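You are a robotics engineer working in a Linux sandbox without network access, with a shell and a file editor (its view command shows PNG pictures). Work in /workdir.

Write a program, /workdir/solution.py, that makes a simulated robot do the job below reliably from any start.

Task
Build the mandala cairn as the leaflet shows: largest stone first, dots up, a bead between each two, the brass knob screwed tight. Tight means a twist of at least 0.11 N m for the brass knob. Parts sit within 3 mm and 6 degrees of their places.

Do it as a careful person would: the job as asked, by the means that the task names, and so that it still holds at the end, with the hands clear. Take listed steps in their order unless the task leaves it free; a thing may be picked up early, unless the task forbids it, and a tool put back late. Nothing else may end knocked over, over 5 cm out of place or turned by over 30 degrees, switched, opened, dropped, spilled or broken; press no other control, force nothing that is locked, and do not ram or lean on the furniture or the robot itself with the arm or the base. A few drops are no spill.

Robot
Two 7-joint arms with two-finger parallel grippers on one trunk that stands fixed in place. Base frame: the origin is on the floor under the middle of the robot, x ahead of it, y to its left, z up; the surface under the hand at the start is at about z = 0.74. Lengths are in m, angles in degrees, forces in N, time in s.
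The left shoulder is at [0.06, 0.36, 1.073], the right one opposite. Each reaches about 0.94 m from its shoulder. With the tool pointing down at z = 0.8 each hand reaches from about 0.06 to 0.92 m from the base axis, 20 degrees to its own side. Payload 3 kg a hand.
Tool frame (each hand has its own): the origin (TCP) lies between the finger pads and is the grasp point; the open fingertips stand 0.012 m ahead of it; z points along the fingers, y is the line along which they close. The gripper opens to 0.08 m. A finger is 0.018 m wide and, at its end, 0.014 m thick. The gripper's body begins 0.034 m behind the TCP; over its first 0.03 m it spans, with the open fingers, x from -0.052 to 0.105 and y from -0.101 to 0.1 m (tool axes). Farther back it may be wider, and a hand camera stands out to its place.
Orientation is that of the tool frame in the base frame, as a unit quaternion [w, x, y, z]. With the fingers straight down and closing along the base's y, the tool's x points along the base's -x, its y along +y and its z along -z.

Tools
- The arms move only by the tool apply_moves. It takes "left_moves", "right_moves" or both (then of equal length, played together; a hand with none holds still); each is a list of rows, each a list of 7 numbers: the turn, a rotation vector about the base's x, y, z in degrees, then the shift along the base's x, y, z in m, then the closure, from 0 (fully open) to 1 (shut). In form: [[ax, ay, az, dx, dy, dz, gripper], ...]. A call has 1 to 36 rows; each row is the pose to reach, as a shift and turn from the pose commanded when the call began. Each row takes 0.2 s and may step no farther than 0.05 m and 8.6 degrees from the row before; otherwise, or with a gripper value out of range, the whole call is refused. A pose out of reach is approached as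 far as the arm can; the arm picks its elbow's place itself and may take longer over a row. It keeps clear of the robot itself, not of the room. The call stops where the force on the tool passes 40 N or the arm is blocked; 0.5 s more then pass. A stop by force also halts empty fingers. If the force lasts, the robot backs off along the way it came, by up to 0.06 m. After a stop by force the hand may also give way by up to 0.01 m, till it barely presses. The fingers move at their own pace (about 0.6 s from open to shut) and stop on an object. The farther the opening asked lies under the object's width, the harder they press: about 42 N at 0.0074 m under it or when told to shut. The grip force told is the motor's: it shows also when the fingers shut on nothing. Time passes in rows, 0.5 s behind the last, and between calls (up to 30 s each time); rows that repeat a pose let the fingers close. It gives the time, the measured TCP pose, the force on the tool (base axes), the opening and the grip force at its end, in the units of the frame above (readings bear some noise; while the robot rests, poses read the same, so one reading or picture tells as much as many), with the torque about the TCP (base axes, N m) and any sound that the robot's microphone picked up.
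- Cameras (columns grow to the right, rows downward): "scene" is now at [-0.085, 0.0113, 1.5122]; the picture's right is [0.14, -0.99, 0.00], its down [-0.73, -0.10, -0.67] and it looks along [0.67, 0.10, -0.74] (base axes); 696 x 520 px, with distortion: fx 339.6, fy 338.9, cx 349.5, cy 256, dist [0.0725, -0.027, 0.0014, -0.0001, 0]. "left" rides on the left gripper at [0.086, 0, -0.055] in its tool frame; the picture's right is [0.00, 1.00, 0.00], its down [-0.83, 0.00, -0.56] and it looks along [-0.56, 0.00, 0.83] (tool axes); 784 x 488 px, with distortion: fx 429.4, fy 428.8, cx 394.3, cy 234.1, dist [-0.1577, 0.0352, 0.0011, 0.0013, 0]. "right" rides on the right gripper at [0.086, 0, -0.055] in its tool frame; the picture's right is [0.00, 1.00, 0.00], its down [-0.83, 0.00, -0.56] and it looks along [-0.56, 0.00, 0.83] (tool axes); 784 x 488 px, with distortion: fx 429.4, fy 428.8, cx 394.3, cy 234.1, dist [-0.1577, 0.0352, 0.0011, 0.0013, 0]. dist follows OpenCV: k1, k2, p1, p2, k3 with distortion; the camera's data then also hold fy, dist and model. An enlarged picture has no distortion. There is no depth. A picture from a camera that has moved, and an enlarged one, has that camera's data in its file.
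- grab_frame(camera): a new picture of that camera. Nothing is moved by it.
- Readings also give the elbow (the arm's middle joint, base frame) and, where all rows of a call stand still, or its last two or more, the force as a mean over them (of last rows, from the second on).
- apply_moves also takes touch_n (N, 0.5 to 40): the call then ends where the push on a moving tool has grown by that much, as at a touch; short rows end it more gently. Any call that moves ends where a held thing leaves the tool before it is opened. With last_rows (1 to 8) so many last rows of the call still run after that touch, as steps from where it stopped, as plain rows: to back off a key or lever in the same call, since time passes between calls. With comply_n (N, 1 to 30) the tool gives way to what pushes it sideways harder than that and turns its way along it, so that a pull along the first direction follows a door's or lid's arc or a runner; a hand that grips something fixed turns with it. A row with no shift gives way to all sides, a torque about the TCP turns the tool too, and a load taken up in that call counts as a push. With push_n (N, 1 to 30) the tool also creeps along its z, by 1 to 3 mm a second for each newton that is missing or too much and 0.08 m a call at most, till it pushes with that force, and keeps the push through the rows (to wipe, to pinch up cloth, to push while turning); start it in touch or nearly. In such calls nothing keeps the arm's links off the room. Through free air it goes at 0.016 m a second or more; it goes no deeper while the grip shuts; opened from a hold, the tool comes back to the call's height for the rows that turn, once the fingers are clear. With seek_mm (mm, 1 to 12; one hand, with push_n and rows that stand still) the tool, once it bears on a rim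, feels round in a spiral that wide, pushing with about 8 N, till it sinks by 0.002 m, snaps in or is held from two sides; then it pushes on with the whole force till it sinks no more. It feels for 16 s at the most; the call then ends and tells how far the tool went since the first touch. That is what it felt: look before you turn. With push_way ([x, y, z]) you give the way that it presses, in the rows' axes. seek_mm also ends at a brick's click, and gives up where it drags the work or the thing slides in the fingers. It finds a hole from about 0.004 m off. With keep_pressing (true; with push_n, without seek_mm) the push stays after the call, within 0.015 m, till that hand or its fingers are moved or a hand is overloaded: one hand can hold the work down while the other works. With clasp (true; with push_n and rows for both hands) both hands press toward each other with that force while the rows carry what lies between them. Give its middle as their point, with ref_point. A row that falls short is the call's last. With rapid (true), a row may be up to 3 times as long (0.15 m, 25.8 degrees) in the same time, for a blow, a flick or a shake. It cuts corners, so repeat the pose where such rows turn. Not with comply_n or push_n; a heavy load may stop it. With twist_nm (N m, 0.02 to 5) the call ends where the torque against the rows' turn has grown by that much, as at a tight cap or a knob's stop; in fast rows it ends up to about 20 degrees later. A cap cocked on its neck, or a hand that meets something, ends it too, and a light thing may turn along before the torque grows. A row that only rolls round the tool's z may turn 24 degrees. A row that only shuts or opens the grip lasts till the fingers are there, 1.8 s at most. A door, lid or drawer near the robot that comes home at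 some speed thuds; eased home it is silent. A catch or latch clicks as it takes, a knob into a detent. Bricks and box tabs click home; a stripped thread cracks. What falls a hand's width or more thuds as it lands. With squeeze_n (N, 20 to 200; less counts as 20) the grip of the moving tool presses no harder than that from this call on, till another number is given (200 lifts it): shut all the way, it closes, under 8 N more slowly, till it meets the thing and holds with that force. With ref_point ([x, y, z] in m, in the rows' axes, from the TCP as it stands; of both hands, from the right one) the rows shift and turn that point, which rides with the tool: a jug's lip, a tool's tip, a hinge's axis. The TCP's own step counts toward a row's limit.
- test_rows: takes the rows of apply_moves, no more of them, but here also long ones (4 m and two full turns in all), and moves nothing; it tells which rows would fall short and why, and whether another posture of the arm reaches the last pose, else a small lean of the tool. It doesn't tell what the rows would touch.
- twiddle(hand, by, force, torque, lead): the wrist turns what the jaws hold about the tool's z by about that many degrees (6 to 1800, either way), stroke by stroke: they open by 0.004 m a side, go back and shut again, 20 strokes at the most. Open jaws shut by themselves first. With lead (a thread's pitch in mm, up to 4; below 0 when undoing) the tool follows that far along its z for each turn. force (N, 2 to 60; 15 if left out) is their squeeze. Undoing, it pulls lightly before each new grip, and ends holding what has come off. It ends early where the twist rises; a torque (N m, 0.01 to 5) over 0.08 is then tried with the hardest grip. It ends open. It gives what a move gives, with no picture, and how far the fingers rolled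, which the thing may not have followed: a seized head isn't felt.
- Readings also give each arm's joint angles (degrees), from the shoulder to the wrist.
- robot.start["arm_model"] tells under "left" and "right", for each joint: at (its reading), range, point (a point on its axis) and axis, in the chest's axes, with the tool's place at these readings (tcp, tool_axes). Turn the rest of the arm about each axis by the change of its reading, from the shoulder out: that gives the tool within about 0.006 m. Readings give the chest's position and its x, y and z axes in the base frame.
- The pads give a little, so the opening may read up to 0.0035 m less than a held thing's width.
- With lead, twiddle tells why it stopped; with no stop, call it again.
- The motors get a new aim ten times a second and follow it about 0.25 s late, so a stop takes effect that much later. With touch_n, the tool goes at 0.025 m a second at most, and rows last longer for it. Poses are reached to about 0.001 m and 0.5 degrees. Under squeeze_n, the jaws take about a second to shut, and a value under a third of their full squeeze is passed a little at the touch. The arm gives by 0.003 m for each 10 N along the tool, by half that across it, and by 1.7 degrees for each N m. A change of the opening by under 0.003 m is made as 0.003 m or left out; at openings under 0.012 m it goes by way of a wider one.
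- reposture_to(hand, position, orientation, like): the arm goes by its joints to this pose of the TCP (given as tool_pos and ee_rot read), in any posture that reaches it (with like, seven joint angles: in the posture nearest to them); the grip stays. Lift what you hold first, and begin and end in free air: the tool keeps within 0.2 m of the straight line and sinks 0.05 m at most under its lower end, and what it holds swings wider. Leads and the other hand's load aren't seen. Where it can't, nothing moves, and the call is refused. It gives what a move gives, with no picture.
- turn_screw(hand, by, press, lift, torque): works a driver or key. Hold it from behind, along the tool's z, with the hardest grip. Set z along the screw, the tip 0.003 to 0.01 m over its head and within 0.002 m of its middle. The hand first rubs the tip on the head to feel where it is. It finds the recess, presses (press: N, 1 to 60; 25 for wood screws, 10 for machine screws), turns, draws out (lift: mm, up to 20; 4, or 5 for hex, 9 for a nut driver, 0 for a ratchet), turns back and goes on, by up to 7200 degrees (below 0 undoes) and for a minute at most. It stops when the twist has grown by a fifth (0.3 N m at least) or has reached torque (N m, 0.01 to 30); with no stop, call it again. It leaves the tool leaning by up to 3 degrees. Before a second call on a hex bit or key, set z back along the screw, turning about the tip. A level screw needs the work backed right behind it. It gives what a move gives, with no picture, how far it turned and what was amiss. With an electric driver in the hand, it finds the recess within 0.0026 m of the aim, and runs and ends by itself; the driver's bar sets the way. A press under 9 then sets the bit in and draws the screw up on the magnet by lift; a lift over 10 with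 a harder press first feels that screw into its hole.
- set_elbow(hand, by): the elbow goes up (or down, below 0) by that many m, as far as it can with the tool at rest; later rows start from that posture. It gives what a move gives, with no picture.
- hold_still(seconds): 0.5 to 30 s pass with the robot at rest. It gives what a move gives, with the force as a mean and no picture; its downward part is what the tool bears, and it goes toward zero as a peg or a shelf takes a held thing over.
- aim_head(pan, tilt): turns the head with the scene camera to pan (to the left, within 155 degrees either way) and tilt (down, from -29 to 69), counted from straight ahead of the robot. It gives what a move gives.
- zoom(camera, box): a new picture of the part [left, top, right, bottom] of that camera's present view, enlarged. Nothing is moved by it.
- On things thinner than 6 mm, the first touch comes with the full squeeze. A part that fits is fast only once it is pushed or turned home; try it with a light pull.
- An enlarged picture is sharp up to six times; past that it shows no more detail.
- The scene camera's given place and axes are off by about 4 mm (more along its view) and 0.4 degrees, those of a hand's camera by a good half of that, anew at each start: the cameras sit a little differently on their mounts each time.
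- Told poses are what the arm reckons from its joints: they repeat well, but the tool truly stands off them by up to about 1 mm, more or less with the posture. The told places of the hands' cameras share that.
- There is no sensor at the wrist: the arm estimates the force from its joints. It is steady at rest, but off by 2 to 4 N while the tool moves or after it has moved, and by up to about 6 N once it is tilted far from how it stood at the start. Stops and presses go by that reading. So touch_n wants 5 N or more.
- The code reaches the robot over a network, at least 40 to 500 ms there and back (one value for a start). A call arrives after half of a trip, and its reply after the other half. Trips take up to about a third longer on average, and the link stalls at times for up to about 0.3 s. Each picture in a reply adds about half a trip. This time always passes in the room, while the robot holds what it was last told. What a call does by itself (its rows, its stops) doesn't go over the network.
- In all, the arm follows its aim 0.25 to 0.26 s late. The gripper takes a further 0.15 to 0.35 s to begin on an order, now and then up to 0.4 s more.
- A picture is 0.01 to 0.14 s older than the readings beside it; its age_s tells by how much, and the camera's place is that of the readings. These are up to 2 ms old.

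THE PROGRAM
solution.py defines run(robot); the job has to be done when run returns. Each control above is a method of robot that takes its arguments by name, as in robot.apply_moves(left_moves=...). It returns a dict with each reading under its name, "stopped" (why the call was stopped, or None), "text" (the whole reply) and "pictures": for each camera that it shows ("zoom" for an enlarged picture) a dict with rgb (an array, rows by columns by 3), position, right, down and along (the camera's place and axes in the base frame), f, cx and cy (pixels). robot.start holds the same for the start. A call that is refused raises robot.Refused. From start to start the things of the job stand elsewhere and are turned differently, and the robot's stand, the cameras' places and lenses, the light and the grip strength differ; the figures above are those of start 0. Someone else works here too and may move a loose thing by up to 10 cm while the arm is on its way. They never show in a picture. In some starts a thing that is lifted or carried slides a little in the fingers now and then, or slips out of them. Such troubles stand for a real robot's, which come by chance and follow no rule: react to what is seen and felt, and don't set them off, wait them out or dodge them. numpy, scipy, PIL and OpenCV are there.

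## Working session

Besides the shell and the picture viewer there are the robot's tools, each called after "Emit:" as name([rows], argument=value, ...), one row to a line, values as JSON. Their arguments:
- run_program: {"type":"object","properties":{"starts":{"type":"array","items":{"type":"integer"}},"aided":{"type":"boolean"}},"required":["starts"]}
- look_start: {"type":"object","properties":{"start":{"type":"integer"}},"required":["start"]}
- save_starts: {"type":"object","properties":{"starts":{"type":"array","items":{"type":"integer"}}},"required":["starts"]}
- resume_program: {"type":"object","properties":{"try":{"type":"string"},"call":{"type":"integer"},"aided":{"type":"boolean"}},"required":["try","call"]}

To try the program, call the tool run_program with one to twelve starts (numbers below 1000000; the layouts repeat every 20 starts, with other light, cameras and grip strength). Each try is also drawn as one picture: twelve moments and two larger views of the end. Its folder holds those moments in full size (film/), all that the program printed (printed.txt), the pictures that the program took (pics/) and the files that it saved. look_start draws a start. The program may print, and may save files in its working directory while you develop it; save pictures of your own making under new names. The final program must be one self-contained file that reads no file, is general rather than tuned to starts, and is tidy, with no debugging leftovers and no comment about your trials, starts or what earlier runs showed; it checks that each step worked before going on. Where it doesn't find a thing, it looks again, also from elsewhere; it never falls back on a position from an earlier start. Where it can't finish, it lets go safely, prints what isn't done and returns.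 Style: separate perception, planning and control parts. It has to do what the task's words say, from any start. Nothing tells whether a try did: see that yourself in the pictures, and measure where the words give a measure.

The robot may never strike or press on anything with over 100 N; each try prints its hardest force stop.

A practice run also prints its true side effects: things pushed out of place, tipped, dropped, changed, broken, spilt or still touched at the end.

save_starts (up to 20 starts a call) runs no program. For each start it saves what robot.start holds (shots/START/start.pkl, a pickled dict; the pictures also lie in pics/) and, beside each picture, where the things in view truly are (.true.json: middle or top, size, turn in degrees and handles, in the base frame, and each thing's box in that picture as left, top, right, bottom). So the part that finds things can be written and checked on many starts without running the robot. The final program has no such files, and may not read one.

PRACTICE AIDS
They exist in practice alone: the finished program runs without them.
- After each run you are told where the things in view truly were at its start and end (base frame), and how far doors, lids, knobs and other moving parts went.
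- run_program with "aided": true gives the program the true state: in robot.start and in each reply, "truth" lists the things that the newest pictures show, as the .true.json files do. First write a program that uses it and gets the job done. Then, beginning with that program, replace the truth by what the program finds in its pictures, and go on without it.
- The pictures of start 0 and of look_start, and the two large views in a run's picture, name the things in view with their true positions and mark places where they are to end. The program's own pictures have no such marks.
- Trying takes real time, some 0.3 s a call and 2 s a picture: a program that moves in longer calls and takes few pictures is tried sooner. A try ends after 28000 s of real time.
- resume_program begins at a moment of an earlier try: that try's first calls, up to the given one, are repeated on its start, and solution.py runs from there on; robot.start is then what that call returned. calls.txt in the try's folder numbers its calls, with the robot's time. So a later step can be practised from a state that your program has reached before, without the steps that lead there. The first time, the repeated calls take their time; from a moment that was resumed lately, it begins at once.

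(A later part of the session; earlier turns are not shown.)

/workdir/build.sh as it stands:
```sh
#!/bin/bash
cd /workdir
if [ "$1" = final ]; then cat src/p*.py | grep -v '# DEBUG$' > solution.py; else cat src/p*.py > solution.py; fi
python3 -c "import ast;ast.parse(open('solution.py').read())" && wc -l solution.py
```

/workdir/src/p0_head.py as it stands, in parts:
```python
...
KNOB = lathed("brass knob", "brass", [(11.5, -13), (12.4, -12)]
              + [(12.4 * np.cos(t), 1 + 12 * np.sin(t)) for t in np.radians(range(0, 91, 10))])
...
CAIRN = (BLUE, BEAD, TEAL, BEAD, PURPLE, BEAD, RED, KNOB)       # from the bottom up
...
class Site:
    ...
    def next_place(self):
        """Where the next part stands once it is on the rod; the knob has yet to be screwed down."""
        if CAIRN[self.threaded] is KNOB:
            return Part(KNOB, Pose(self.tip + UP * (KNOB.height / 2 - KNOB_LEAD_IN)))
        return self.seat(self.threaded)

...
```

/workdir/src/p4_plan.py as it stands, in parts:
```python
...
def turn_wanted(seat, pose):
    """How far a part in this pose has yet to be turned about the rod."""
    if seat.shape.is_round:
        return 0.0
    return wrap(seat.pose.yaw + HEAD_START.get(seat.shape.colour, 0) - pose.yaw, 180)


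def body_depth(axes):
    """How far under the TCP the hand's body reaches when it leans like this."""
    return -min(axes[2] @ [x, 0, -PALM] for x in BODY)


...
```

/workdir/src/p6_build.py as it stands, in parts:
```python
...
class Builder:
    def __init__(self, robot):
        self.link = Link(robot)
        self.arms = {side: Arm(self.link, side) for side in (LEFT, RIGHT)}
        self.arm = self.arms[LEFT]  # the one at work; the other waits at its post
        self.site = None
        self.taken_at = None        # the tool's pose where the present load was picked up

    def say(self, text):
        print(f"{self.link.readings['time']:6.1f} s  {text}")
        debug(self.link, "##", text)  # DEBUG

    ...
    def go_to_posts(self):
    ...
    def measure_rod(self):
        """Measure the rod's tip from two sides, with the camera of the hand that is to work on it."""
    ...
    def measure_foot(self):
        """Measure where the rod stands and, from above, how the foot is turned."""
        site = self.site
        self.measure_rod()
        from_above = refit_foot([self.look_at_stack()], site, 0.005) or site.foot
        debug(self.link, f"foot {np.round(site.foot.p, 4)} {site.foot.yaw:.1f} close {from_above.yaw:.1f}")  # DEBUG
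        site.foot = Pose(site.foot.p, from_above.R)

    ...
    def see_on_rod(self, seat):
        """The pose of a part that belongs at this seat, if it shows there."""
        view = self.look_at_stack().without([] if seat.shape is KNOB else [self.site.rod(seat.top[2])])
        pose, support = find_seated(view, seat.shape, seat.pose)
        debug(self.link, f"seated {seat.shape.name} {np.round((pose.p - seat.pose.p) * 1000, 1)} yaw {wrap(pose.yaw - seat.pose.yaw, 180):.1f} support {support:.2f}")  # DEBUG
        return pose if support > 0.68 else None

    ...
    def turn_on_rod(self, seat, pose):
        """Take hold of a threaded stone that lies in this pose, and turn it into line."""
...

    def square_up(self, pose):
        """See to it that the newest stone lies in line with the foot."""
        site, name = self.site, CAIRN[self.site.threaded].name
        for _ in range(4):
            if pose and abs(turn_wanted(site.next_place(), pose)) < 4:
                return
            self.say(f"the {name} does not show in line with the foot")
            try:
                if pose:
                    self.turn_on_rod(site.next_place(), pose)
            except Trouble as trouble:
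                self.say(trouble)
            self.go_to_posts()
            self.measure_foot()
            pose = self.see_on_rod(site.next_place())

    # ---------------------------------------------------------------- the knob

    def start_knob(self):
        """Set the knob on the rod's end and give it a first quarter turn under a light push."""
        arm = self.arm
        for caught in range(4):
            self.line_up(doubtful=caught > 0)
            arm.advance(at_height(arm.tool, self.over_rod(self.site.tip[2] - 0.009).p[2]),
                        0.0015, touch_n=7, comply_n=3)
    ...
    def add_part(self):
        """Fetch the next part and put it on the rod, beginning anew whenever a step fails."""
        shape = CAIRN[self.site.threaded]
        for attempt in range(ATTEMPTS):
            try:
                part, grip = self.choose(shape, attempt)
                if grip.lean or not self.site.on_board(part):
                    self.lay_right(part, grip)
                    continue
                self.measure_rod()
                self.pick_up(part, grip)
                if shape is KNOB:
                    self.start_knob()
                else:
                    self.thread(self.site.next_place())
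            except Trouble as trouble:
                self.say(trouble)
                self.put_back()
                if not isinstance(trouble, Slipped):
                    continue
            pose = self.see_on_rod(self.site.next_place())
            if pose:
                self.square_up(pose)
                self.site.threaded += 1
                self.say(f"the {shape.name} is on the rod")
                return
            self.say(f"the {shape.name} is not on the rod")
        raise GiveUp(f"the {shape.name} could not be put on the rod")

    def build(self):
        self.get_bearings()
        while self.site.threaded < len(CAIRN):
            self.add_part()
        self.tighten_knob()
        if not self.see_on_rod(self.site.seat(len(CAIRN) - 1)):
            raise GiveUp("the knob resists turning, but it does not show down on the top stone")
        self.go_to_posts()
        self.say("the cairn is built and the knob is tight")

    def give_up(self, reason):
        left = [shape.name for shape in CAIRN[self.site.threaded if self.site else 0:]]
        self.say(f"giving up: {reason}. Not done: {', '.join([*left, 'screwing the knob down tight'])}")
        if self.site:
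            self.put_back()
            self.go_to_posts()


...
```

```bash
cd /workdir && python3 - <<'E'
def sub(path, old, new):
    s=open(path).read(); assert s.count(old)==1,(path,old,s.count(old)); open(path,'w').write(s.replace(old,new))
p6='src/p6_build.py'
s=open(p6).read()
a=s.index('    def square_up'); b=s.index('    # ---------------------------------------------------------------- the knob')
s=s[:a]+'''    def square_up(self, pose):
        """See to it that the newest stone, last seen in this pose, lies in line with the foot."""
        site, name = self.site, CAIRN[self.site.threaded].name
        for _ in range(3):
            if in_line(site.next_place(), pose):
                return
            self.say(f"the {name} does not show in line with the foot")
            try:
                if pose:
                    self.turn_on_rod(site.next_place(), pose)
            except Trouble as trouble:
                self.say(trouble)
            self.go_to_posts()
            self.measure_foot()
            pose = self.see_on_rod(site.next_place())
        if not in_line(site.next_place(), pose):
            self.undone.append(f"turning the {name} into line")

'''+s[b:]
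open(p6,'w').write(s)
sub(p6,'''load was picked up
''','''load was picked up
        self.undone = []            # steps that had to be passed over
''')
sub(p6,'''            pose = self.see_on_rod(self.site.next_place())
            if pose:
''','''            pose = self.see_on_rod(self.site.next_place())
            if not pose and shape is not KNOB:
                self.measure_rod()
                pose = self.see_on_rod(self.site.next_place())
            if pose:
''')
sub(p6,'''        self.say("the cairn is built and the knob is tight")
''','''        self.say("the cairn is built and the knob is tight")
        if self.undone:
            self.say(f"not done: {', '.join(self.undone)}")
''')
sub(p6,'''        left = [shape.name for shape in CAIRN[self.site.threaded if self.site else 0:]]
        self.say(f"giving up: {reason}. Not done: {', '.join([*left, 'screwing the knob down tight'])}")
''','''        self.undone += [f"adding the {shape.name}" for shape in CAIRN[self.site.threaded if self.site else 0:]]
        self.say(f"giving up: {reason}; not done: {', '.join([*self.undone, 'tightening the knob'])}")
''')
sub('src/p4_plan.py','''def body_depth(axes):''','''def in_line(seat, pose):
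    return pose is not None and abs(turn_wanted(seat, pose)) < 4


def body_depth(axes):''')
E
./build.sh
```

```text
1528 solution.py
```

Emit:
run_program(starts=[2000,2001,2002,2003,2004,2005,2006,2007,2008,2009])

```text
start 2000: the program ran to its end; ended at 616 s after 275 calls; force stops 0; side effects: none; picture: runs/024_start2000/film.png
truly, at the start (base frame, m): drilled blue stone middle [0.544, 0.307, 0.759], turned 136.0 degrees; wooden bead middle [0.653, 0.299, 0.756], turned -90.0 degrees; drilled teal stone middle [0.643, -0.171, 0.758], turned 10.0 degrees; wooden bead middle [0.633, -0.079, 0.756], turned -136.0 degrees; drilled purple stone middle [0.643, 0.389, 0.758], turned 5.0 degrees; wooden bead middle [0.543, 0.389, 0.756], turned -90.0 degrees; drilled red stone middle [0.553, -0.081, 0.757], turned -10.0 degrees; brass knob middle [0.543, -0.171, 0.762], turned -90.0 degrees; cairn foot middle [0.613, 0.109, 0.827], turned -90.0 degrees; cairn work board middle [0.593, 0.109, 0.744], turned -90.0 degrees
truly, at the end (base frame, m): drilled blue stone middle [0.613, 0.109, 0.787], turned 90.0 degrees; wooden bead middle [0.613, 0.109, 0.869], turned -116.0 degrees; drilled teal stone middle [0.612, 0.109, 0.82], turned 90.0 degrees; wooden bead middle [0.612, 0.109, 0.837], turned -102.0 degrees; drilled purple stone middle [0.613, 0.109, 0.853], turned -90.0 degrees; drilled red stone middle [0.613, 0.109, 0.884], turned 91.0 degrees; brass knob middle [0.613, 0.109, 0.905], turned -73.0 degrees; cairn foot middle [0.613, 0.109, 0.827], turned -90.0 degrees; cairn work board middle [0.593, 0.109, 0.744], turned -90.0 degrees
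  41.2 s  the blue stone caught on the rod
  57.9 s  the blue stone is on the rod
  93.2 s  the bead is on the rod
 130.7 s  the teal stone is on the rod
 165.8 s  the bead is on the rod
 197.6 s  the purple stone caught on the rod
 208.4 s  the purple stone caught on the rod
 219.1 s  the purple stone caught on the rod
 229.8 s  the purple stone caught on the rod
 229.8 s  the purple stone does not go onto the rod
 285.6 s  the purple stone is on the rod
 319.1 s  the bead is on the rod
 356.1 s  the red stone is on the rod
 397.0 s  the brass knob is on the rod
 616.1 s  the cairn is built and the knob is tight

start 2001: the program ran to its end; ended at 497 s after 225 calls; force stops 0; side effects: none; picture: runs/024_start2001/film.png
truly, at the start (base frame, m): drilled blue stone middle [0.553, 0.199, 0.759], turned -15.0 degrees; wooden bead middle [0.641, 0.184, 0.756], turned -80.0 degrees; drilled teal stone middle [0.643, -0.271, 0.758], turned 10.0 degrees; wooden bead middle [0.641, -0.166, 0.756], turned -141.0 degrees; drilled purple stone middle [0.627, 0.286, 0.758], turned 79.0 degrees; wooden bead middle [0.543, 0.289, 0.756], turned -90.0 degrees; drilled red stone middle [0.553, -0.181, 0.757], turned -10.0 degrees; brass knob middle [0.543, -0.271, 0.762], turned -90.0 degrees; cairn foot middle [0.613, 0.009, 0.827], turned -90.0 degrees; cairn work board middle [0.593, 0.009, 0.744], turned -90.0 degrees; cairn leaflet middle [0.874, -0.027, 0.873], turned -87.0 degrees
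truly, at the end (base frame, m): drilled blue stone middle [0.613, 0.009, 0.787], turned -90.0 degrees; wooden bead middle [0.613, 0.009, 0.837], turned -112.0 degrees; drilled teal stone middle [0.612, 0.008, 0.82], turned 89.0 degrees; wooden bead middle [0.612, 0.009, 0.869], turned -125.0 degrees; drilled purple stone middle [0.613, 0.009, 0.853], turned 89.0 degrees; drilled red stone middle [0.613, 0.009, 0.884], turned 91.0 degrees; brass knob middle [0.613, 0.009, 0.905], turned -72.0 degrees; cairn foot middle [0.613, 0.009, 0.827], turned -90.0 degrees; cairn work board middle [0.593, 0.009, 0.744], turned -90.0 degrees
  40.8 s  the blue stone is on the rod
  71.9 s  the bead is on the rod
 103.7 s  the teal stone is on the rod
 115.5 s  the bead does not lie as it was seen
 152.7 s  the bead is on the rod
 184.4 s  the purple stone is on the rod
 213.3 s  the bead is on the rod
 244.9 s  the red stone is on the rod
 280.4 s  the brass knob is on the rod
 496.5 s  the cairn is built and the knob is tight

start 2002: the program ran to its end; ended at 686 s after 299 calls; force stops 0; side effects: none; picture: runs/024_start2002/film.png
truly, at the start (base frame, m): drilled blue stone middle [0.503, 0.199, 0.759], turned -15.0 degrees; wooden bead middle [0.622, 0.185, 0.756], turned 180.0 degrees; drilled teal stone middle [0.593, -0.271, 0.758], turned 10.0 degrees; wooden bead middle [0.603, -0.181, 0.756], turned -90.0 degrees; drilled purple stone middle [0.593, 0.289, 0.758], turned 5.0 degrees; wooden bead middle [0.493, 0.289, 0.756], turned -90.0 degrees; drilled red stone middle [0.516, -0.162, 0.757], turned -63.0 degrees; brass knob middle [0.493, -0.271, 0.762], turned -90.0 degrees; cairn foot middle [0.563, 0.009, 0.827], turned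 -90.0 degrees; cairn work board middle [0.543, 0.009, 0.744], turned -90.0 degrees; cairn leaflet middle [0.865, -0.012, 0.873], turned -96.0 degrees
truly, at the end (base frame, m): drilled blue stone middle [0.563, 0.009, 0.787], turned -90.0 degrees; wooden bead middle [0.563, 0.009, 0.837], turned 138.0 degrees; drilled teal stone middle [0.563, 0.009, 0.82], turned 90.0 degrees; wooden bead middle [0.564, 0.009, 0.869], turned -67.0 degrees; drilled purple stone middle [0.563, 0.009, 0.853], turned -91.0 degrees; drilled red stone middle [0.564, 0.009, 0.884], turned -90.0 degrees; brass knob middle [0.563, 0.009, 0.905], turned -62.0 degrees; cairn foot middle [0.563, 0.009, 0.827], turned -90.0 degrees; cairn work board middle [0.543, 0.009, 0.744], turned -90.0 degrees
  49.4 s  the blue stone is on the rod
  87.8 s  the bead is on the rod
 118.8 s  the teal stone caught on the rod
 130.2 s  the teal stone caught on the rod
 133.1 s  the teal stone slipped out of the fingers
 143.2 s  the teal stone is not on the rod
 152.9 s  the teal stone has to be laid right first
 232.4 s  the teal stone is on the rod
 269.4 s  the bead is on the rod
 308.6 s  the purple stone is on the rod
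 345.0 s  the bead is on the rod
 367.1 s  the red stone slipped out of the fingers
 378.4 s  the red stone is not on the rod
 420.8 s  the red stone is on the rod
 463.5 s  the brass knob is on the rod
 686.1 s  the cairn is built and the knob is tight

start 2003: the program ran to its end; ended at 521 s after 208 calls; force stops 0; side effects: none; picture: runs/024_start2003/film.png
truly, at the start (base frame, m): drilled blue stone middle [0.553, 0.249, 0.759], turned -15.0 degrees; wooden bead middle [0.64, 0.231, 0.756], turned -136.0 degrees; drilled teal stone middle [0.643, -0.221, 0.758], turned 10.0 degrees; wooden bead middle [0.653, -0.131, 0.756], turned -90.0 degrees; drilled purple stone middle [0.643, 0.339, 0.758], turned 5.0 degrees; wooden bead middle [0.528, 0.324, 0.756], turned -109.0 degrees; drilled red stone middle [0.553, -0.131, 0.757], turned -10.0 degrees; brass knob middle [0.535, -0.234, 0.762], turned -32.0 degrees; cairn foot middle [0.613, 0.059, 0.827], turned -90.0 degrees; cairn work board middle [0.593, 0.059, 0.744], turned -90.0 degrees; cairn leaflet middle [0.884, 0.09, 0.873], turned -94.0 degrees
truly, at the end (base frame, m): drilled blue stone middle [0.613, 0.059, 0.787], turned -90.0 degrees; wooden bead middle [0.613, 0.059, 0.869], turned -171.0 degrees; drilled teal stone middle [0.613, 0.059, 0.82], turned 90.0 degrees; wooden bead middle [0.613, 0.059, 0.837], turned -64.0 degrees; drilled purple stone middle [0.613, 0.059, 0.853], turned -90.0 degrees; drilled red stone middle [0.613, 0.059, 0.884], turned 92.0 degrees; brass knob middle [0.613, 0.059, 0.905], turned -11.0 degrees; cairn foot middle [0.613, 0.059, 0.827], turned -90.0 degrees; cairn work board middle [0.593, 0.059, 0.744], turned -90.0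 degrees
  42.6 s  the blue stone is on the rod
  76.0 s  the bead is on the rod
 109.6 s  the teal stone is on the rod
 141.9 s  the bead is on the rod
 176.8 s  the purple stone is on the rod
 209.3 s  the bead is on the rod
 242.7 s  the red stone is on the rod
 280.7 s  the brass knob is on the rod
 521.0 s  the cairn is built and the knob is tight

start 2004: the program ran to its end; ended at 631 s after 259 calls; force stops 0; side effects: none; picture: runs/024_start2004/film.png
truly, at the start (base frame, m): drilled blue stone middle [0.603, 0.199, 0.759], turned -15.0 degrees; wooden bead middle [0.703, 0.199, 0.756], turned -90.0 degrees; drilled teal stone middle [0.693, -0.271, 0.758], turned 10.0 degrees; wooden bead middle [0.703, -0.181, 0.756], turned -90.0 degrees; drilled purple stone middle [0.689, 0.298, 0.758], turned -5.0 degrees; wooden bead middle [0.593, 0.289, 0.756], turned -90.0 degrees; drilled red stone middle [0.603, -0.181, 0.757], turned -10.0 degrees; brass knob middle [0.593, -0.271, 0.762], turned -90.0 degrees; cairn foot middle [0.663, 0.009, 0.827], turned -90.0 degrees; cairn work board middle [0.643, 0.009, 0.744], turned -90.0 degrees
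truly, at the end (base frame, m): drilled blue stone middle [0.664, 0.009, 0.787], turned -91.0 degrees; wooden bead middle [0.663, 0.009, 0.837], turned -121.0 degrees; drilled teal stone middle [0.663, 0.008, 0.82], turned 91.0 degrees; drilled purple stone middle [0.664, 0.009, 0.853], turned -88.0 degrees; wooden bead middle [0.663, 0.009, 0.869], turned -51.0 degrees; drilled red stone middle [0.663, 0.008, 0.884], turned 92.0 degrees; brass knob middle [0.663, 0.009, 0.905], turned -58.0 degrees; cairn foot middle [0.663, 0.009, 0.827], turned -90.0 degrees; cairn work board middle [0.643, 0.009, 0.744], turned -90.0 degrees
  41.4 s  the blue stone is on the rod
  63.1 s  the bead slipped out of the fingers
  71.6 s  the bead is not on the rod
 107.3 s  the bead is on the rod
 139.8 s  the teal stone is on the rod
 143.0 s  the bead has to be laid right first
 201.9 s  the bead is on the rod
 235.4 s  the purple stone is on the rod
 265.4 s  the bead is on the rod
 298.7 s  the red stone is on the rod
 335.7 s  the brass knob is on the rod
 631.1 s  the cairn is built and the knob is tight

start 2005: the program ran to its end; ended at 620 s after 212 calls; force stops 0; side effects: none; picture: runs/024_start2005/film.png
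truly, at the start (base frame, m): drilled blue stone middle [0.553, 0.149, 0.759], turned -15.0 degrees; wooden bead middle [0.653, 0.149, 0.756], turned -90.0 degrees; drilled teal stone middle [0.643, -0.321, 0.758], turned 10.0 degrees; wooden bead middle [0.66, -0.248, 0.756], turned 141.0 degrees; drilled purple stone middle [0.643, 0.239, 0.758], turned 5.0 degrees; wooden bead middle [0.543, 0.239, 0.756], turned -90.0 degrees; drilled red stone middle [0.562, -0.231, 0.757], turned -14.0 degrees; brass knob middle [0.543, -0.321, 0.762], turned -90.0 degrees; cairn foot middle [0.613, -0.041, 0.827], turned -90.0 degrees; cairn work board middle [0.593, -0.041, 0.744], turned -90.0 degrees
truly, at the end (base frame, m): drilled blue stone middle [0.613, -0.041, 0.787], turned -92.0 degrees; wooden bead middle [0.612, -0.041, 0.869], turned -128.0 degrees; drilled teal stone middle [0.613, -0.041, 0.82], turned 89.0 degrees; wooden bead middle [0.612, -0.041, 0.837], turned 169.0 degrees; drilled purple stone middle [0.612, -0.041, 0.853], turned -91.0 degrees; drilled red stone middle [0.612, -0.041, 0.884], turned 89.0 degrees; brass knob middle [0.613, -0.041, 0.905], turned -57.0 degrees; cairn foot middle [0.613, -0.041, 0.827], turned -90.0 degrees; cairn work board middle [0.593, -0.041, 0.744], turned -90.0 degrees
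  49.2 s  the blue stone is on the rod
  83.4 s  the bead is on the rod
 118.2 s  the teal stone is on the rod
 151.7 s  the bead is on the rod
 187.6 s  the purple stone is on the rod
 220.8 s  the bead is on the rod
 255.8 s  the red stone is on the rod
 295.1 s  the brass knob is on the rod
 620.3 s  the cairn is built and the knob is tight

start 2006: the program ran to its end; ended at 690 s after 279 calls; force stops 0; side effects: none; picture: runs/024_start2006/film.png
truly, at the start (base frame, m): drilled blue stone middle [0.639, 0.142, 0.759], turned 18.0 degrees; wooden bead middle [0.753, 0.149, 0.756], turned -90.0 degrees; drilled teal stone middle [0.743, -0.321, 0.758], turned 10.0 degrees; wooden bead middle [0.753, -0.231, 0.756], turned -90.0 degrees; drilled purple stone middle [0.743, 0.239, 0.758], turned 5.0 degrees; wooden bead middle [0.643, 0.239, 0.756], turned -90.0 degrees; drilled red stone middle [0.666, -0.219, 0.757], turned 121.0 degrees; brass knob middle [0.643, -0.321, 0.762], turned -90.0 degrees; cairn foot middle [0.713, -0.041, 0.827], turned -90.0 degrees; cairn work board middle [0.693, -0.041, 0.744], turned -90.0 degrees
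truly, at the end (base frame, m): drilled blue stone middle [0.713, -0.041, 0.787], turned -90.0 degrees; wooden bead middle [0.713, -0.041, 0.869], turned -129.0 degrees; drilled teal stone middle [0.712, -0.04, 0.82], turned 90.0 degrees; drilled purple stone middle [0.713, -0.041, 0.853], turned -90.0 degrees; wooden bead middle [0.713, -0.04, 0.837], turned -119.0 degrees; drilled red stone middle [0.713, -0.041, 0.884], turned 91.0 degrees; brass knob middle [0.713, -0.041, 0.905], turned -56.0 degrees; cairn foot middle [0.713, -0.041, 0.827], turned -90.0 degrees; cairn work board middle [0.693, -0.041, 0.744], turned -90.0 degrees
  34.6 s  the blue stone slipped out of the fingers
  47.6 s  the blue stone is not on the rod
  91.8 s  the blue stone is on the rod
 106.3 s  the bead does not lie as it was seen
 145.2 s  the bead is on the rod
 178.5 s  the teal stone is on the rod
 213.5 s  the bead is on the rod
 250.7 s  the purple stone is on the rod
 284.1 s  the bead is on the rod
 315.0 s  the red stone is on the rod
 335.0 s  the brass knob slipped out of the fingers
 340.5 s  the brass knob is not on the rod
 385.2 s  the brass knob is on the rod
 689.4 s  the cairn is built and the knob is tight

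start 2007: the program ran to its end; ended at 530 s after 209 calls; force stops 0; side effects: none; picture: runs/024_start2007/film.png
truly, at the start (base frame, m): drilled blue stone middle [0.588, 0.213, 0.759], turned -97.0 degrees; wooden bead middle [0.684, 0.2, 0.756], turned -55.0 degrees; drilled teal stone middle [0.682, -0.256, 0.758], turned -69.0 degrees; wooden bead middle [0.703, -0.181, 0.756], turned -90.0 degrees; drilled purple stone middle [0.693, 0.289, 0.758], turned 5.0 degrees; wooden bead middle [0.593, 0.289, 0.756], turned -90.0 degrees; drilled red stone middle [0.603, -0.181, 0.757], turned -10.0 degrees; brass knob middle [0.593, -0.271, 0.762], turned -90.0 degrees; cairn foot middle [0.663, 0.009, 0.827], turned -90.0 degrees; cairn work board middle [0.643, 0.009, 0.744], turned -90.0 degrees
truly, at the end (base frame, m): drilled blue stone middle [0.663, 0.01, 0.787], turned -90.0 degrees; wooden bead middle [0.663, 0.01, 0.869], turned -82.0 degrees; drilled teal stone middle [0.663, 0.009, 0.82], turned -90.0 degrees; wooden bead middle [0.663, 0.01, 0.837], turned -64.0 degrees; drilled purple stone middle [0.663, 0.01, 0.853], turned -91.0 degrees; drilled red stone middle [0.663, 0.009, 0.884], turned 91.0 degrees; brass knob middle [0.663, 0.009, 0.905], turned -60.0 degrees; cairn foot middle [0.663, 0.009, 0.827], turned -90.0 degrees; cairn work board middle [0.643, 0.009, 0.744], turned -90.0 degrees
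  42.8 s  the blue stone is on the rod
  77.9 s  the bead is on the rod
 111.7 s  the teal stone is on the rod
 144.5 s  the bead is on the rod
 179.5 s  the purple stone is on the rod
 212.8 s  the bead is on the rod
 247.6 s  the red stone is on the rod
 287.5 s  the brass knob is on the rod
 530.0 s  the cairn is built and the knob is tight

start 2008: the program ran to its end; ended at 624 s after 210 calls; force stops 0; side effects: none; picture: runs/024_start2008/film.png
truly, at the start (base frame, m): drilled blue stone middle [0.553, 0.099, 0.759], turned -15.0 degrees; wooden bead middle [0.653, 0.099, 0.756], turned -90.0 degrees; drilled teal stone middle [0.625, -0.367, 0.758], turned 89.0 degrees; wooden bead middle [0.653, -0.281, 0.756], turned -90.0 degrees; drilled purple stone middle [0.643, 0.189, 0.758], turned 5.0 degrees; wooden bead middle [0.536, 0.183, 0.756], turned -2.0 degrees; drilled red stone middle [0.553, -0.281, 0.757], turned -10.0 degrees; brass knob middle [0.543, -0.371, 0.762], turned -90.0 degrees; cairn foot middle [0.613, -0.091, 0.827], turned -90.0 degrees; cairn work board middle [0.593, -0.091, 0.744], turned -90.0 degrees; cairn leaflet middle [0.881, -0.038, 0.873], turned -95.0 degrees
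truly, at the end (base frame, m): drilled blue stone middle [0.613, -0.091, 0.787], turned -91.0 degrees; wooden bead middle [0.613, -0.091, 0.869], turned -127.0 degrees; drilled teal stone middle [0.613, -0.091, 0.82], turned 90.0 degrees; wooden bead middle [0.613, -0.091, 0.837], turned -56.0 degrees; drilled purple stone middle [0.613, -0.091, 0.853], turned -90.0 degrees; drilled red stone middle [0.613, -0.091, 0.884], turned 91.0 degrees; brass knob middle [0.613, -0.091, 0.905], turned -72.0 degrees; cairn foot middle [0.613, -0.091, 0.827], turned -90.0 degrees; cairn work board middle [0.593, -0.091, 0.744], turned -90.0 degrees
  53.5 s  the blue stone is on the rod
  93.8 s  the bead is on the rod
 133.9 s  the teal stone is on the rod
 173.6 s  the bead is on the rod
 215.7 s  the purple stone is on the rod
 255.2 s  the bead is on the rod
 295.8 s  the red stone is on the rod
 341.1 s  the brass knob is on the rod
 623.4 s  the cairn is built and the knob is tight

start 2009: the program ran to its end; ended at 557 s after 208 calls; force stops 0; side effects: none; picture: runs/024_start2009/film.png
truly, at the start (base frame, m): drilled blue stone middle [0.603, 0.199, 0.759], turned -15.0 degrees; wooden bead middle [0.703, 0.199, 0.756], turned -90.0 degrees; drilled teal stone middle [0.693, -0.271, 0.758], turned 10.0 degrees; wooden bead middle [0.712, -0.195, 0.756], turned 52.0 degrees; drilled purple stone middle [0.693, 0.289, 0.758], turned 5.0 degrees; wooden bead middle [0.593, 0.289, 0.756], turned -90.0 degrees; drilled red stone middle [0.603, -0.181, 0.757], turned -10.0 degrees; brass knob middle [0.583, -0.289, 0.762], turned 69.0 degrees; cairn foot middle [0.663, 0.009, 0.827], turned -90.0 degrees; cairn work board middle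 [0.643, 0.009, 0.744], turned -90.0 degrees
truly, at the end (base frame, m): drilled blue stone middle [0.663, 0.009, 0.787], turned -90.0 degrees; wooden bead middle [0.663, 0.009, 0.869], turned -127.0 degrees; drilled teal stone middle [0.663, 0.009, 0.82], turned 90.0 degrees; wooden bead middle [0.663, 0.009, 0.837], turned 89.0 degrees; drilled purple stone middle [0.663, 0.009, 0.853], turned -91.0 degrees; drilled red stone middle [0.663, 0.009, 0.884], turned 91.0 degrees; brass knob middle [0.663, 0.009, 0.905], turned 99.0 degrees; cairn foot middle [0.663, 0.009, 0.827], turned -90.0 degrees; cairn work board middle [0.643, 0.009, 0.744], turned -90.0 degrees
  47.1 s  the blue stone is on the rod
  83.1 s  the bead is on the rod
 119.9 s  the teal stone is on the rod
 154.8 s  the bead is on the rod
 192.1 s  the purple stone is on the rod
 226.8 s  the bead is on the rod
 263.7 s  the red stone is on the rod
 305.2 s  the brass knob is on the rod
 556.5 s  the cairn is built and the knob is tight
```

```bash
cd /workdir; sed -n '/take blue/,/blue stone is on/p;/take purple/,/purple stone is on/p' runs/024_start2000/debug.txt | grep -v joints | cut -c1-190; echo ======; sed -n '/take teal/,/teal stone is on/p' runs/024_start2002/debug.txt | grep -v joints| cut -c1-190; echo =====; sed -n '/teal stone is on/,/bead is on/p' runs/024_start2004/debug.txt | cut -c1-190; grep -h ELBOW runs/024*/debug.txt
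```

```text
  13.9 take blue stone [0.54  0.307 0.758] 136 with left yaw -44 lean 0 opening 0.080 width 0.056 room 0.038
  20.9 rod [0.6128 0.1112 0.9049]
  36.8 foot support 0.7959183673469388
  36.8 held blue stone [-1.2  0.1  4. ] at [0.612  0.112  0.9332] yaw -0.2 abs -0.2 tilt 0.4 support 0.87 gap 0.0558
  41.2 in [0.6137 0.1104 0.9159] short 0.0420 F [-1.5, 0.3, -0.6]
  41.2 ## the blue stone caught on the rod
  45.4 rod [0.6129 0.111  0.9049]
  47.2 held blue stone [-1.2  0.1  4. ] at [0.612  0.112  0.9323] yaw -0.1 abs -0.1 tilt 0.1 support 0.88 gap 0.0558
  52.9 in [0.6135 0.1109 0.8734] short -0.0005 F [-1.3, 0.1, -1.5]
  52.9 held blue stone [-1.2  0.   3.9] at [0.613  0.1106 0.8681] yaw -0.3 abs -0.3 tilt 1.0 support 0.90 gap 0.0558
  57.9 seated blue stone [-0.3  0.2 -2.2] yaw -0.1 support 0.94
  57.9 ## the blue stone is on the rod
 169.2 take purple stone [0.637 0.388 0.758] 4 with left yaw 4 lean 0 opening 0.066 width 0.042 room 0.032
 174.7 rod [0.6127 0.1112 0.905 ]
 191.2 foot support 0.8064516129032258
 191.2 held purple stone [-3.5  0.8  9.3] at [0.6135 0.1094 0.9291] yaw 3.8 abs 6.0 tilt 6.1 support 0.74 gap 0.0416
 193.3 held purple stone [-3.4  0.9  9.3] at [0.613  0.111  0.9166] yaw 4.7 abs 2.1 tilt 0.7 support 0.82 gap 0.0416
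 197.6 in [0.6128 0.1123 0.9021] short 0.0281 F [0.4, -0.9, 0.6]
 197.6 ## the purple stone caught on the rod
 202.0 rod [0.6125 0.1115 0.9043]
 203.8 held purple stone [-3.1  0.8  9. ] at [0.6115 0.1129 0.9305] yaw 4.3 abs 1.4 tilt 1.9 support 0.87 gap 0.0416
 208.4 in [0.6126 0.1126 0.902 ] short 0.0287 F [-1.3, 0.1, -0.5]
 208.4 ## the purple stone caught on the rod
 212.8 rod [0.6127 0.1114 0.905 ]
 214.8 held purple stone [-3.   0.7  8.6] at [0.6123 0.1121 0.9313] yaw 4.6 abs 1.9 tilt 1.8 support 0.82 gap 0.0416
 219.1 in [0.6125 0.1123 0.9019] short 0.0279 F [-0.3, -2.0, 1.7]
 219.1 ## the purple stone caught on the rod
 223.5 rod [0.6125 0.1111 0.9046]
 225.3 held purple stone [-3.1  0.7  8.5] at [0.6124 0.1123 0.9302] yaw 4.7 abs 2.1 tilt 0.8 support 0.79 gap 0.0416
 229.8 in [0.6123 0.1123 0.9016] short 0.0280 F [-0.5, -1.5, 0.6]
 229.8 ## the purple stone caught on the rod
 229.8 ## the purple stone does not go onto the rod
 244.7 suspects 1.28 left [0.639 0.389 0.756]
 249.7 examined [0.639 0.389 0.756] [0.6402 0.3897 0.7564] tilt 2 way -62
 249.7 take purple stone [0.64  0.39  0.757] 5 with left yaw 5 lean 0 opening 0.066 width 0.042 room 0.033
 257.6 rod [0.6126 0.1112 0.9049]
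 274.2 foot support 0.8064516129032258
 274.2 held purple stone [-1.4  0.1  5.3] at [0.6123 0.1114 0.9329] yaw 0.3 abs 2.2 tilt 0.5 support 0.87 gap 0.0416
 280.2 in [0.6132 0.1114 0.8742] short 0.0003 F [-0.9, -0.7, 0.0]
 280.2 held purple stone [-1.2 -0.   5.2] at [0.6129 0.1113 0.8679] yaw -0.3 abs 1.2 tilt 0.7 support 0.88 gap 0.0416
 285.6 seated purple stone [-0.1  0.4 -1.8] yaw 1.9 support 0.96
 285.6 ## the purple stone is on the rod
======
  91.4 take teal stone [ 0.594 -0.272  0.759] 10 with right yaw 10 lean 0 opening 0.073 width 0.049 room 0.026
  97.4 rod [0.5639 0.0094 0.907 ]
 114.2 foot support 0.7833333333333333
 114.2 held teal stone [ 1.1  0.  11.7] at [0.5633 0.0084 0.9288] yaw -0.2 abs 0.3 tilt 0.8 support 0.72 gap 0.0481
 118.8 in [0.5644 0.0098 0.9108] short 0.0348 F [-0.2, 0.5, -2.7]
 118.8 ## the teal stone caught on the rod
 123.6 rod [0.5639 0.0093 0.9072]
 125.8 held teal stone [ 1.  -0.  11.9] at [0.5638 0.0095 0.9351] yaw -0.2 abs 0.7 tilt 0.2 support 0.73 gap 0.0481
 130.2 in [0.5644 0.0099 0.9109] short 0.0347 F [-0.5, 0.4, -1.8]
 130.2 ## the teal stone caught on the rod
 131.6 heard: thud
 133.1 ## the teal stone slipped out of the fingers
 136.8 seated teal stone [-1.3 -0.7 -1.3] yaw -12.2 support 0.51
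 141.0 rod [0.5639 0.0093 0.9067]
 143.2 seated teal stone [-0.9  1.1 -2.7] yaw -11.4 support 0.58
 143.2 ## the teal stone is not on the rod
 146.8 suspects 1.01 left [0.467 0.075 0.759]
 152.9 examined [0.467 0.075 0.759] [0.4684 0.0757 0.7597] tilt 179 way 29
 152.9 take teal stone [0.468 0.076 0.76 ] 100 with left yaw -80 lean -25 opening 0.073 width 0.049 room 0.010
 152.9 ## the teal stone has to be laid right first
 180.1 release [0.454 0.129 0.805] [ 0.17 -0.98 -0.09] tilt 70 short 0.0004 [5.4, 34.3, 0.4, 141.7, 105.3, 83.7, 3.6]
 192.3 suspects 1.02 left [0.447 0.145 0.759]
 198.0 examined [0.447 0.145 0.759] [0.447  0.1449 0.7586] tilt 2 way -34
 198.0 take teal stone [0.447 0.145 0.759] 100 with left yaw -80 lean 0 opening 0.073 width 0.049 room 0.055
 205.2 rod [0.5635 0.0083 0.907 ]
 220.1 foot support 0.7090909090909091
 220.1 held teal stone [ 1.   0.2 10.6] at [0.5644 0.01   0.9298] yaw -0.0 abs 0.8 tilt 0.9 support 0.71 gap 0.0485
 226.8 in [0.563  0.0073 0.876 ] short -0.0000 F [-0.7, -1.3, -2.2]
 226.8 held teal stone [ 0.6  0.2 11.6] at [0.5635 0.0078 0.8644] yaw -0.2 abs 0.7 tilt 1.1 support 0.88 gap 0.0485
 232.4 seated teal stone [ 0.1 -0.3 -2.3] yaw 0.9 support 0.85
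 232.4 ## the teal stone is on the rod
=====
 139.8 ## the teal stone is on the rod
 143.0 right joints [0.5, -8.4, 7.7, 136.3, 1.5, 52.0, 7.3] [0.0949, -0.3491, 1.398]
 143.0 take bead [0.636 0.103 0.756] -0 with left yaw -57 lean -25 opening 0.046 width 0.022 room 0.013
 143.0 ## the bead has to be laid right first
 160.8 release [0.553 0.129 0.767] [ 0.37  0.21 -0.91] tilt 0 short 0.0001 [43.9, 32.9, -19.5, 128.2, -57.9, 12.9, 114.6]
 168.1 left joints [38.5, -10.0, -31.7, 136.4, -6.6, 52.5, 10.9] [0.0981, 0.385, 1.3958]
 169.9 left ELBOW [4.9, -8.5, 1.2, 136.4, 0.2, 52.3, 5.7] [0.0951, 0.3548, 1.3979] None
 169.9 suspects 0.93 left [0.702 0.199 0.756] 0.76 left [0.552 0.129 0.756]
 174.2 examined [0.702 0.199 0.756] [0.7024 0.1991 0.7567] tilt 1 way -22
 174.2 take bead [0.702 0.199 0.756] -2 with left yaw -60 lean 0 opening 0.046 width 0.022 room 0.051
 179.4 rod [0.6634 0.0093 0.9064]
 192.3 foot support 0.6923076923076923
 192.3 held bead [-0.4  0.1  8.3] at [0.6639 0.0096 0.931 ] yaw -0.0 abs 0.2 tilt 0.9 support 0.98 gap 0.0208
 197.7 in [0.6632 0.0098 0.875 ] short -0.0004 F [0.0, -1.2, 2.3]
 197.7 held bead [-0.4  0.1  8.3] at [0.6635 0.0093 0.8666] yaw 0.0 abs -0.3 tilt 0.9 support 0.86 gap 0.0208
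 201.9 seated bead [-0.3  0.2 -1. ] yaw -0.0 support 0.90
 201.9 ## the bead is on the rod
 169.9 left ELBOW [4.9, -8.5, 1.2, 136.4, 0.2, 52.3, 5.7] [0.0951, 0.3548, 1.3979] None
```

```bash
cd /workdir && for s in 2000 2003 2005 2009; do echo == $s; grep twiddle runs/024_start$s/debug.txt | cut -c1-420; done
```

```text
== 2000
 466.6 twiddle 720 0.06 None | time: 466.6 fingers rolled: 720.0 strokes: 8 [0.6128 0.1084 0.9122]
 527.6 twiddle 720 0.06 None | time: 527.6 fingers rolled: 720.0 strokes: 6 [0.613  0.1091 0.912 ]
 583.0 twiddle 720 0.06 the twist at the wrist rose to the torque asked for | time: 583.0 fingers rolled: 577.0 strokes: 6 stopped: the twist at the wrist rose to the torque asked for [0.6131 0.1089 0.9119]
 597.1 twiddle 60 0.15 the twist at the wrist rose to the torque asked for | time: 597.1 fingers rolled: 2.0 strokes: 2 stopped: the twist at the wrist rose to the torque asked for [0.6131 0.1093 0.9103]
 609.6 twiddle 30 0.17 the twist at the wrist rose to the torque asked for | time: 609.6 fingers rolled: 1.0 strokes: 2 stopped: the twist at the wrist rose to the torque asked for [0.6132 0.1095 0.9104]
== 2003
 350.4 twiddle 720 0.06 None | time: 350.4 fingers rolled: 720.0 strokes: 8 [0.6129 0.0593 0.9121]
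 416.9 twiddle 720 0.06 None | time: 416.9 fingers rolled: 720.0 strokes: 8 [0.6129 0.0589 0.9126]
 488.8 twiddle 720 0.06 the twist at the wrist rose to the torque asked for | time: 488.8 fingers rolled: 601.0 strokes: 9 stopped: the twist at the wrist rose to the torque asked for [0.6133 0.059  0.9128]
 502.5 twiddle 60 0.15 the twist at the wrist rose to the torque asked for | time: 502.5 fingers rolled: 1.0 strokes: 2 stopped: the twist at the wrist rose to the torque asked for [0.6134 0.0592 0.9108]
 514.9 twiddle 30 0.17 the twist at the wrist rose to the torque asked for | time: 514.9 fingers rolled: 1.0 strokes: 2 stopped: the twist at the wrist rose to the torque asked for [0.6134 0.0593 0.9108]
== 2005
 369.1 twiddle 720 0.06 None | time: 369.1 fingers rolled: 549.0 strokes: 9 [ 0.6128 -0.0412  0.912 ]
 441.5 twiddle 720 0.06 None | time: 441.5 fingers rolled: 720.0 strokes: 9 [ 0.6128 -0.0409  0.9115]
 507.9 twiddle 720 0.06 None | time: 507.9 fingers rolled: 541.0 strokes: 7 [ 0.6133 -0.0412  0.9117]
 569.2 twiddle 720 0.06 None | time: 569.2 fingers rolled: 238.0 strokes: 7 [ 0.6126 -0.041   0.9134]
 584.5 twiddle 720 0.06 the twist at the wrist rose to the torque asked for | time: 584.5 fingers rolled: 18.0 strokes: 2 stopped: the twist at the wrist rose to the torque asked for [ 0.6133 -0.0408  0.9141]
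 599.1 twiddle 60 0.15 the twist at the wrist rose to the torque asked for | time: 599.1 fingers rolled: 2.0 strokes: 2 stopped: the twist at the wrist rose to the torque asked for [ 0.6125 -0.041   0.9102]
 612.2 twiddle 30 0.17 the twist at the wrist rose to the torque asked for | time: 612.2 fingers rolled: 2.0 strokes: 2 stopped: the twist at the wrist rose to the torque asked for [ 0.6124 -0.041   0.9102]
== 2009
 369.5 twiddle 720 0.06 None | time: 369.5 fingers rolled: 711.0 strokes: 7 [0.6628 0.0086 0.9104]
 440.7 twiddle 720 0.06 None | time: 440.7 fingers rolled: 720.0 strokes: 7 [0.6631 0.0092 0.9111]
 522.0 twiddle 720 0.06 the twist at the wrist rose to the torque asked for | time: 522.0 fingers rolled: 623.0 strokes: 8 stopped: the twist at the wrist rose to the torque asked for [0.6628 0.0089 0.911 ]
 536.6 twiddle 60 0.15 the twist at the wrist rose to the torque asked for | time: 536.6 fingers rolled: 2.0 strokes: 2 stopped: the twist at the wrist rose to the torque asked for [0.6633 0.0097 0.9095]
 549.8 twiddle 30 0.17 the twist at the wrist rose to the torque asked for | time: 549.8 fingers rolled: 1.0 strokes: 2 stopped: the twist at the wrist rose to the torque asked for [0.6633 0.0096 0.9096]
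```

```bash
cd /workdir && for d in runs/0*; do f=$d/debug.txt; [ -f $f ] || f=$d/printed.txt; grep -B2 "caught on" $f | grep -v "^--" | cut -c1-170 | sed "s|^|${d#runs/} |"; done | grep -v "024_start2000\|024_start2002"; grep -n " 197\.\| 193\." runs/024_start2000/calls.txt;  grep -n " 118\.\| 114\." runs/024_start2002/calls.txt
```

```text
013_start22  185.2 s  held purple stone [ 1.5 -0.   6.1] at [0.5635 0.0078 0.933 ] yaw 0.6 abs 1.9 tilt 0.3 support 0.54 gap 0.0413
013_start22  190.0 s  in [0.5628 0.0072 0.9044] short 0.0291 stopped in row 9 (left hand): the force on the tool changed by as much as was asked; the commanded pose now lies on the r
013_start22  190.0 s  the purple stone caught on the rod
014_start24   60.1 s  held bead [0.1 0.1 8.5] at [0.6646 0.0085 0.9319] yaw 0.0 abs 0.4 tilt 0.5 support 0.95 gap 0.021
014_start24   64.1 s  in [0.6642 0.0088 0.9046] short 0.0294 stopped in row 9 (left hand): the force on the tool changed by as much as was asked; the commanded pose now lies on the r
014_start24   64.1 s  the bead caught on the rod
014_start24  199.4 s  held bead [0.2 0.2 8.1] at [0.6646 0.009  0.9325] yaw 0.0 abs -0.5 tilt 0.7 support 0.96 gap 0.0207
014_start24  203.3 s  in [0.6641 0.009  0.9044] short 0.0258 stopped in row 10 (left hand): the force on the tool changed by as much as was asked; the commanded pose now lies on the 
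014_start24  203.3 s  the bead caught on the rod
014_start27   65.6 s  held bead [0.2 0.  8.7] at [0.6621 0.0096 0.9322] yaw 0.0 abs -0.1 tilt 0.6 support 0.94 gap 0.021
014_start27   68.5 s  in [0.6638 0.0088 0.9197] short 0.0443 stopped in row 4 (left hand): the force on the tool changed by as much as was asked; the commanded pose now lies on the r
014_start27   68.5 s  the bead caught on the rod
014_start35  134.7 s  held teal stone [ 0.5 -0.1  6.9] at [ 0.712  -0.0913  0.9353] yaw -0.7 abs -0.0 tilt 0.5 support 0.84 gap 0.0484
014_start35  140.1 s  in [ 0.7135 -0.0895  0.9047] short 0.0284 stopped in row 10 (right hand): the force on the tool changed by as much as was asked; the commanded pose now lies on 
014_start35  140.1 s  the teal stone caught on the rod
014_start35  647.0 s  held brass knob [ 0.2 -0.   2.6] at [ 0.7115 -0.0898  0.9392] yaw 0.0 abs -0.1 tilt 1.1 support 1.00 gap 0.0243
014_start35  651.9 s  knob in [ 0.7137 -0.0903  0.9206] depth 0.0018 stopped in row 7 (right hand): the force on the tool changed by as much as was asked; the commanded pose now lies
014_start35  651.9 s  the knob caught on the rod
019_start0  192.2 held bead [0.3 0.  8.3] at [0.612  0.0961 0.9305] yaw -0.0 abs 0.2 tilt 0.8 support 0.94 gap 0.0209
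019_start0  197.7 in [0.6123 0.0938 0.9043] short 0.0294 F [-0.9, -0.1, 0.1]
019_start0  197.7 ## the bead caught on the rod
127:127 193.3 s apply_moves
128:128 193.5 s zoom
130:130 197.6 s apply_moves
69:69 114.2 s apply_moves
70:70 114.5 s grab_frame
71:71 114.9 s zoom
73:73 118.8 s apply_movesgrep: runs/002_start1/printed.txt: No such file or directory
```

```bash
cd /workdir && cp solution.py keep/v3_dev.py && rm -rf keep/src_v3 && cp -r src keep/src_v3 && cat > solution.py <<'E'
def run(robot):
    s = robot.start
    print(s["left_tool_pos"], s["left_wrist_force"], s["left_finger_gap"])
    robot.zoom(camera="left", box=[250, 130, 540, 310])
    c = 1 - (s["left_finger_gap"] + 0.024) / 0.08
    r = robot.apply_moves(left_moves=[[0, 0, 0, 0, 0, 0, c]] * 4)
    print(r["left_tool_pos"], r["left_finger_gap"])
    robot.zoom(camera="left", box=[250, 130, 540, 310])
E
```

```text
(no output)
```

Emit:
resume_program(try="024_start2000", call=130)

```text
start 2000: the program ran to its end; ended at 200 s after 3 calls; force stops 0; side effects: none; picture: runs/025_start2000/film.png
truly, at the start (base frame, m): drilled blue stone middle [0.544, 0.307, 0.759], turned 136.0 degrees; wooden bead middle [0.653, 0.299, 0.756], turned -90.0 degrees; drilled teal stone middle [0.643, -0.171, 0.758], turned 10.0 degrees; wooden bead middle [0.633, -0.079, 0.756], turned -136.0 degrees; drilled purple stone middle [0.643, 0.389, 0.758], turned 5.0 degrees; wooden bead middle [0.543, 0.389, 0.756], turned -90.0 degrees; drilled red stone middle [0.553, -0.081, 0.757], turned -10.0 degrees; brass knob middle [0.543, -0.171, 0.762], turned -90.0 degrees; cairn foot middle [0.613, 0.109, 0.827], turned -90.0 degrees; cairn work board middle [0.593, 0.109, 0.744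], turned -90.0 degrees
truly, at the end (base frame, m): drilled blue stone middle [0.614, 0.109, 0.787], turned 90.0 degrees; wooden bead middle [0.653, 0.299, 0.756], turned -90.0 degrees; drilled teal stone middle [0.613, 0.109, 0.82], turned 91.0 degrees; wooden bead middle [0.613, 0.109, 0.837], turned -101.0 degrees; drilled purple stone middle [0.612, 0.109, 0.853], turned -93.0 degrees; wooden bead middle [0.613, 0.109, 0.804], turned -125.0 degrees; drilled red stone middle [0.553, -0.081, 0.757], turned -10.0 degrees; brass knob middle [0.543, -0.171, 0.762], turned -90.0 degrees; cairn foot middle [0.613, 0.109, 0.827], turned -90.0 degrees; cairn work board middle [0.593, 0.109, 0.744], turned -90.0 degrees; cairn leaflet middle [0.903, 0.19, 0.873], turned -85.0 degrees
[0.6128, 0.1123, 0.9021] [0.4, -0.9, 0.6] 0.0416
[0.6128, 0.1123, 0.9021] 0.0653
```

```bash
cd /workdir/runs/025_start2000/pics && ls && python3 -c "
from PIL import Image
import glob
fs=['/workdir/runs/024_start2000/pics/'+f for f in sorted(__import__('os').listdir('/workdir/runs/024_start2000/pics')) if f.endswith('zoom.png')]
print([f[-12:] for f in fs])
ims=[Image.open(f).convert('RGB') for f in sorted(glob.glob('*zoom.png'))]
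W=784;H=488
o=Image.new('RGB',(2*W,H))
for i,m in enumerate(ims[:2]): o.paste(m.resize((W,H)),((i%2)*W,(i//2)*H))
o.save('/workdir/dev/out.png')"
```

```text
160_zoom.json
160_zoom.png
162_zoom.json
162_zoom.png
['006_zoom.png', '008_zoom.png', '015_zoom.png', '018_zoom.png', '030_zoom.png', '037_zoom.png', '039_zoom.png', '041_zoom.png', '046_zoom.png', '056_zoom.png', '058_zoom.png', '071_zoom.png', '075_zoom.png', '085_zoom.png', '087_zoom.png', '099_zoom.png', '103_zoom.png', '113_zoom.png', '115_zoom.png', '127_zoom.png', '130_zoom.png', '140_zoom.png', '142_zoom.png', '153_zoom.png', '155_zoom.png', '161_zoom.png', '163_zoom.png', '165_zoom.png', '171_zoom.png', '173_zoom.png', '175_zoom.png', '181_zoom.png', '183_zoom.png', '185_zoom.png', '200_zoom.png', '202_zoom.png', '205_zoom.png', '207_zoom.png', '218_zoom.png', '221_zoom.png', '230_zoom.png', '232_zoom.png', '243_zoom.png', '246_zoom.png', '255_zoom.png', '257_zoom.png', '268_zoom.png', '271_zoom.png', '280_zoom.png', '282_zoom.png', '293_zoom.png']
```

View /workdir/dev/out.png

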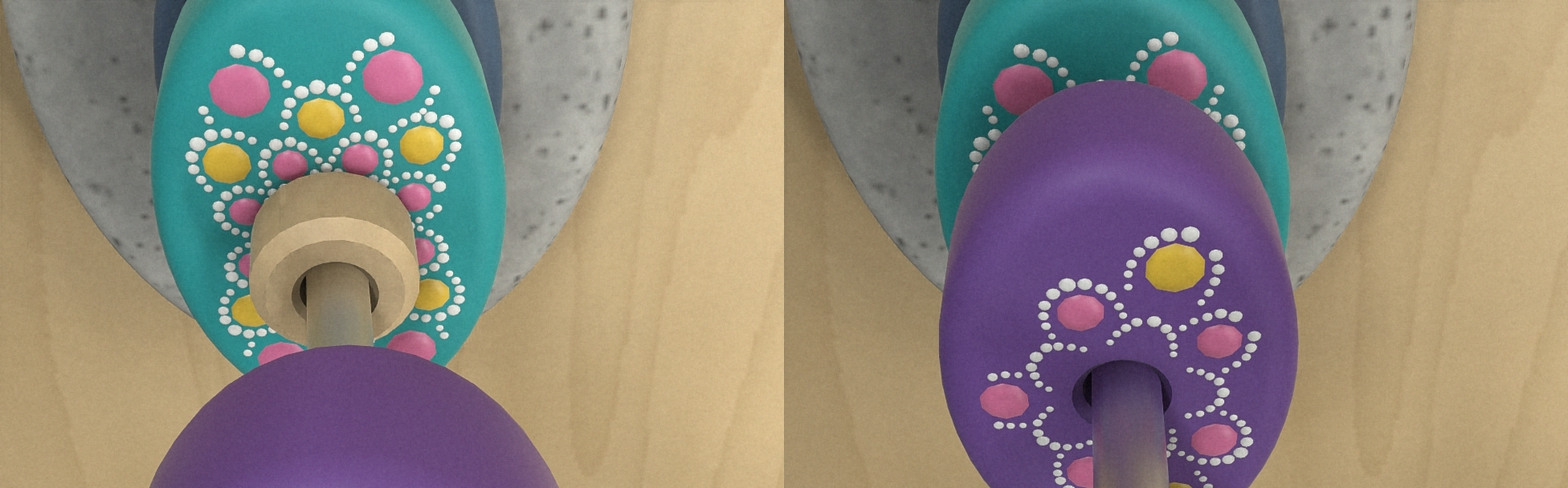

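```bash
cd /workdir && cat > solution.py <<'E'
def run(robot):
    s = robot.start
    hand = "left" if s["left_gripper_force"] > 5 else "right"
    print(hand, s[hand + "_tool_pos"], s[hand + "_wrist_force"], s[hand + "_finger_gap"])
    r = robot.apply_moves(**{hand + "_moves": [[0, 0, 0, 0, 0, 0, 1]] * 2}, push_n=5, seek_mm=2)
    print("\n".join(l for l in r["text"].splitlines() if not l.startswith(("left_", "right_", "chest", "head"))))
    print(r[hand + "_tool_pos"], r[hand + "_wrist_force"], r[hand + "_finger_gap"])
E
```

```text
(no output)
```

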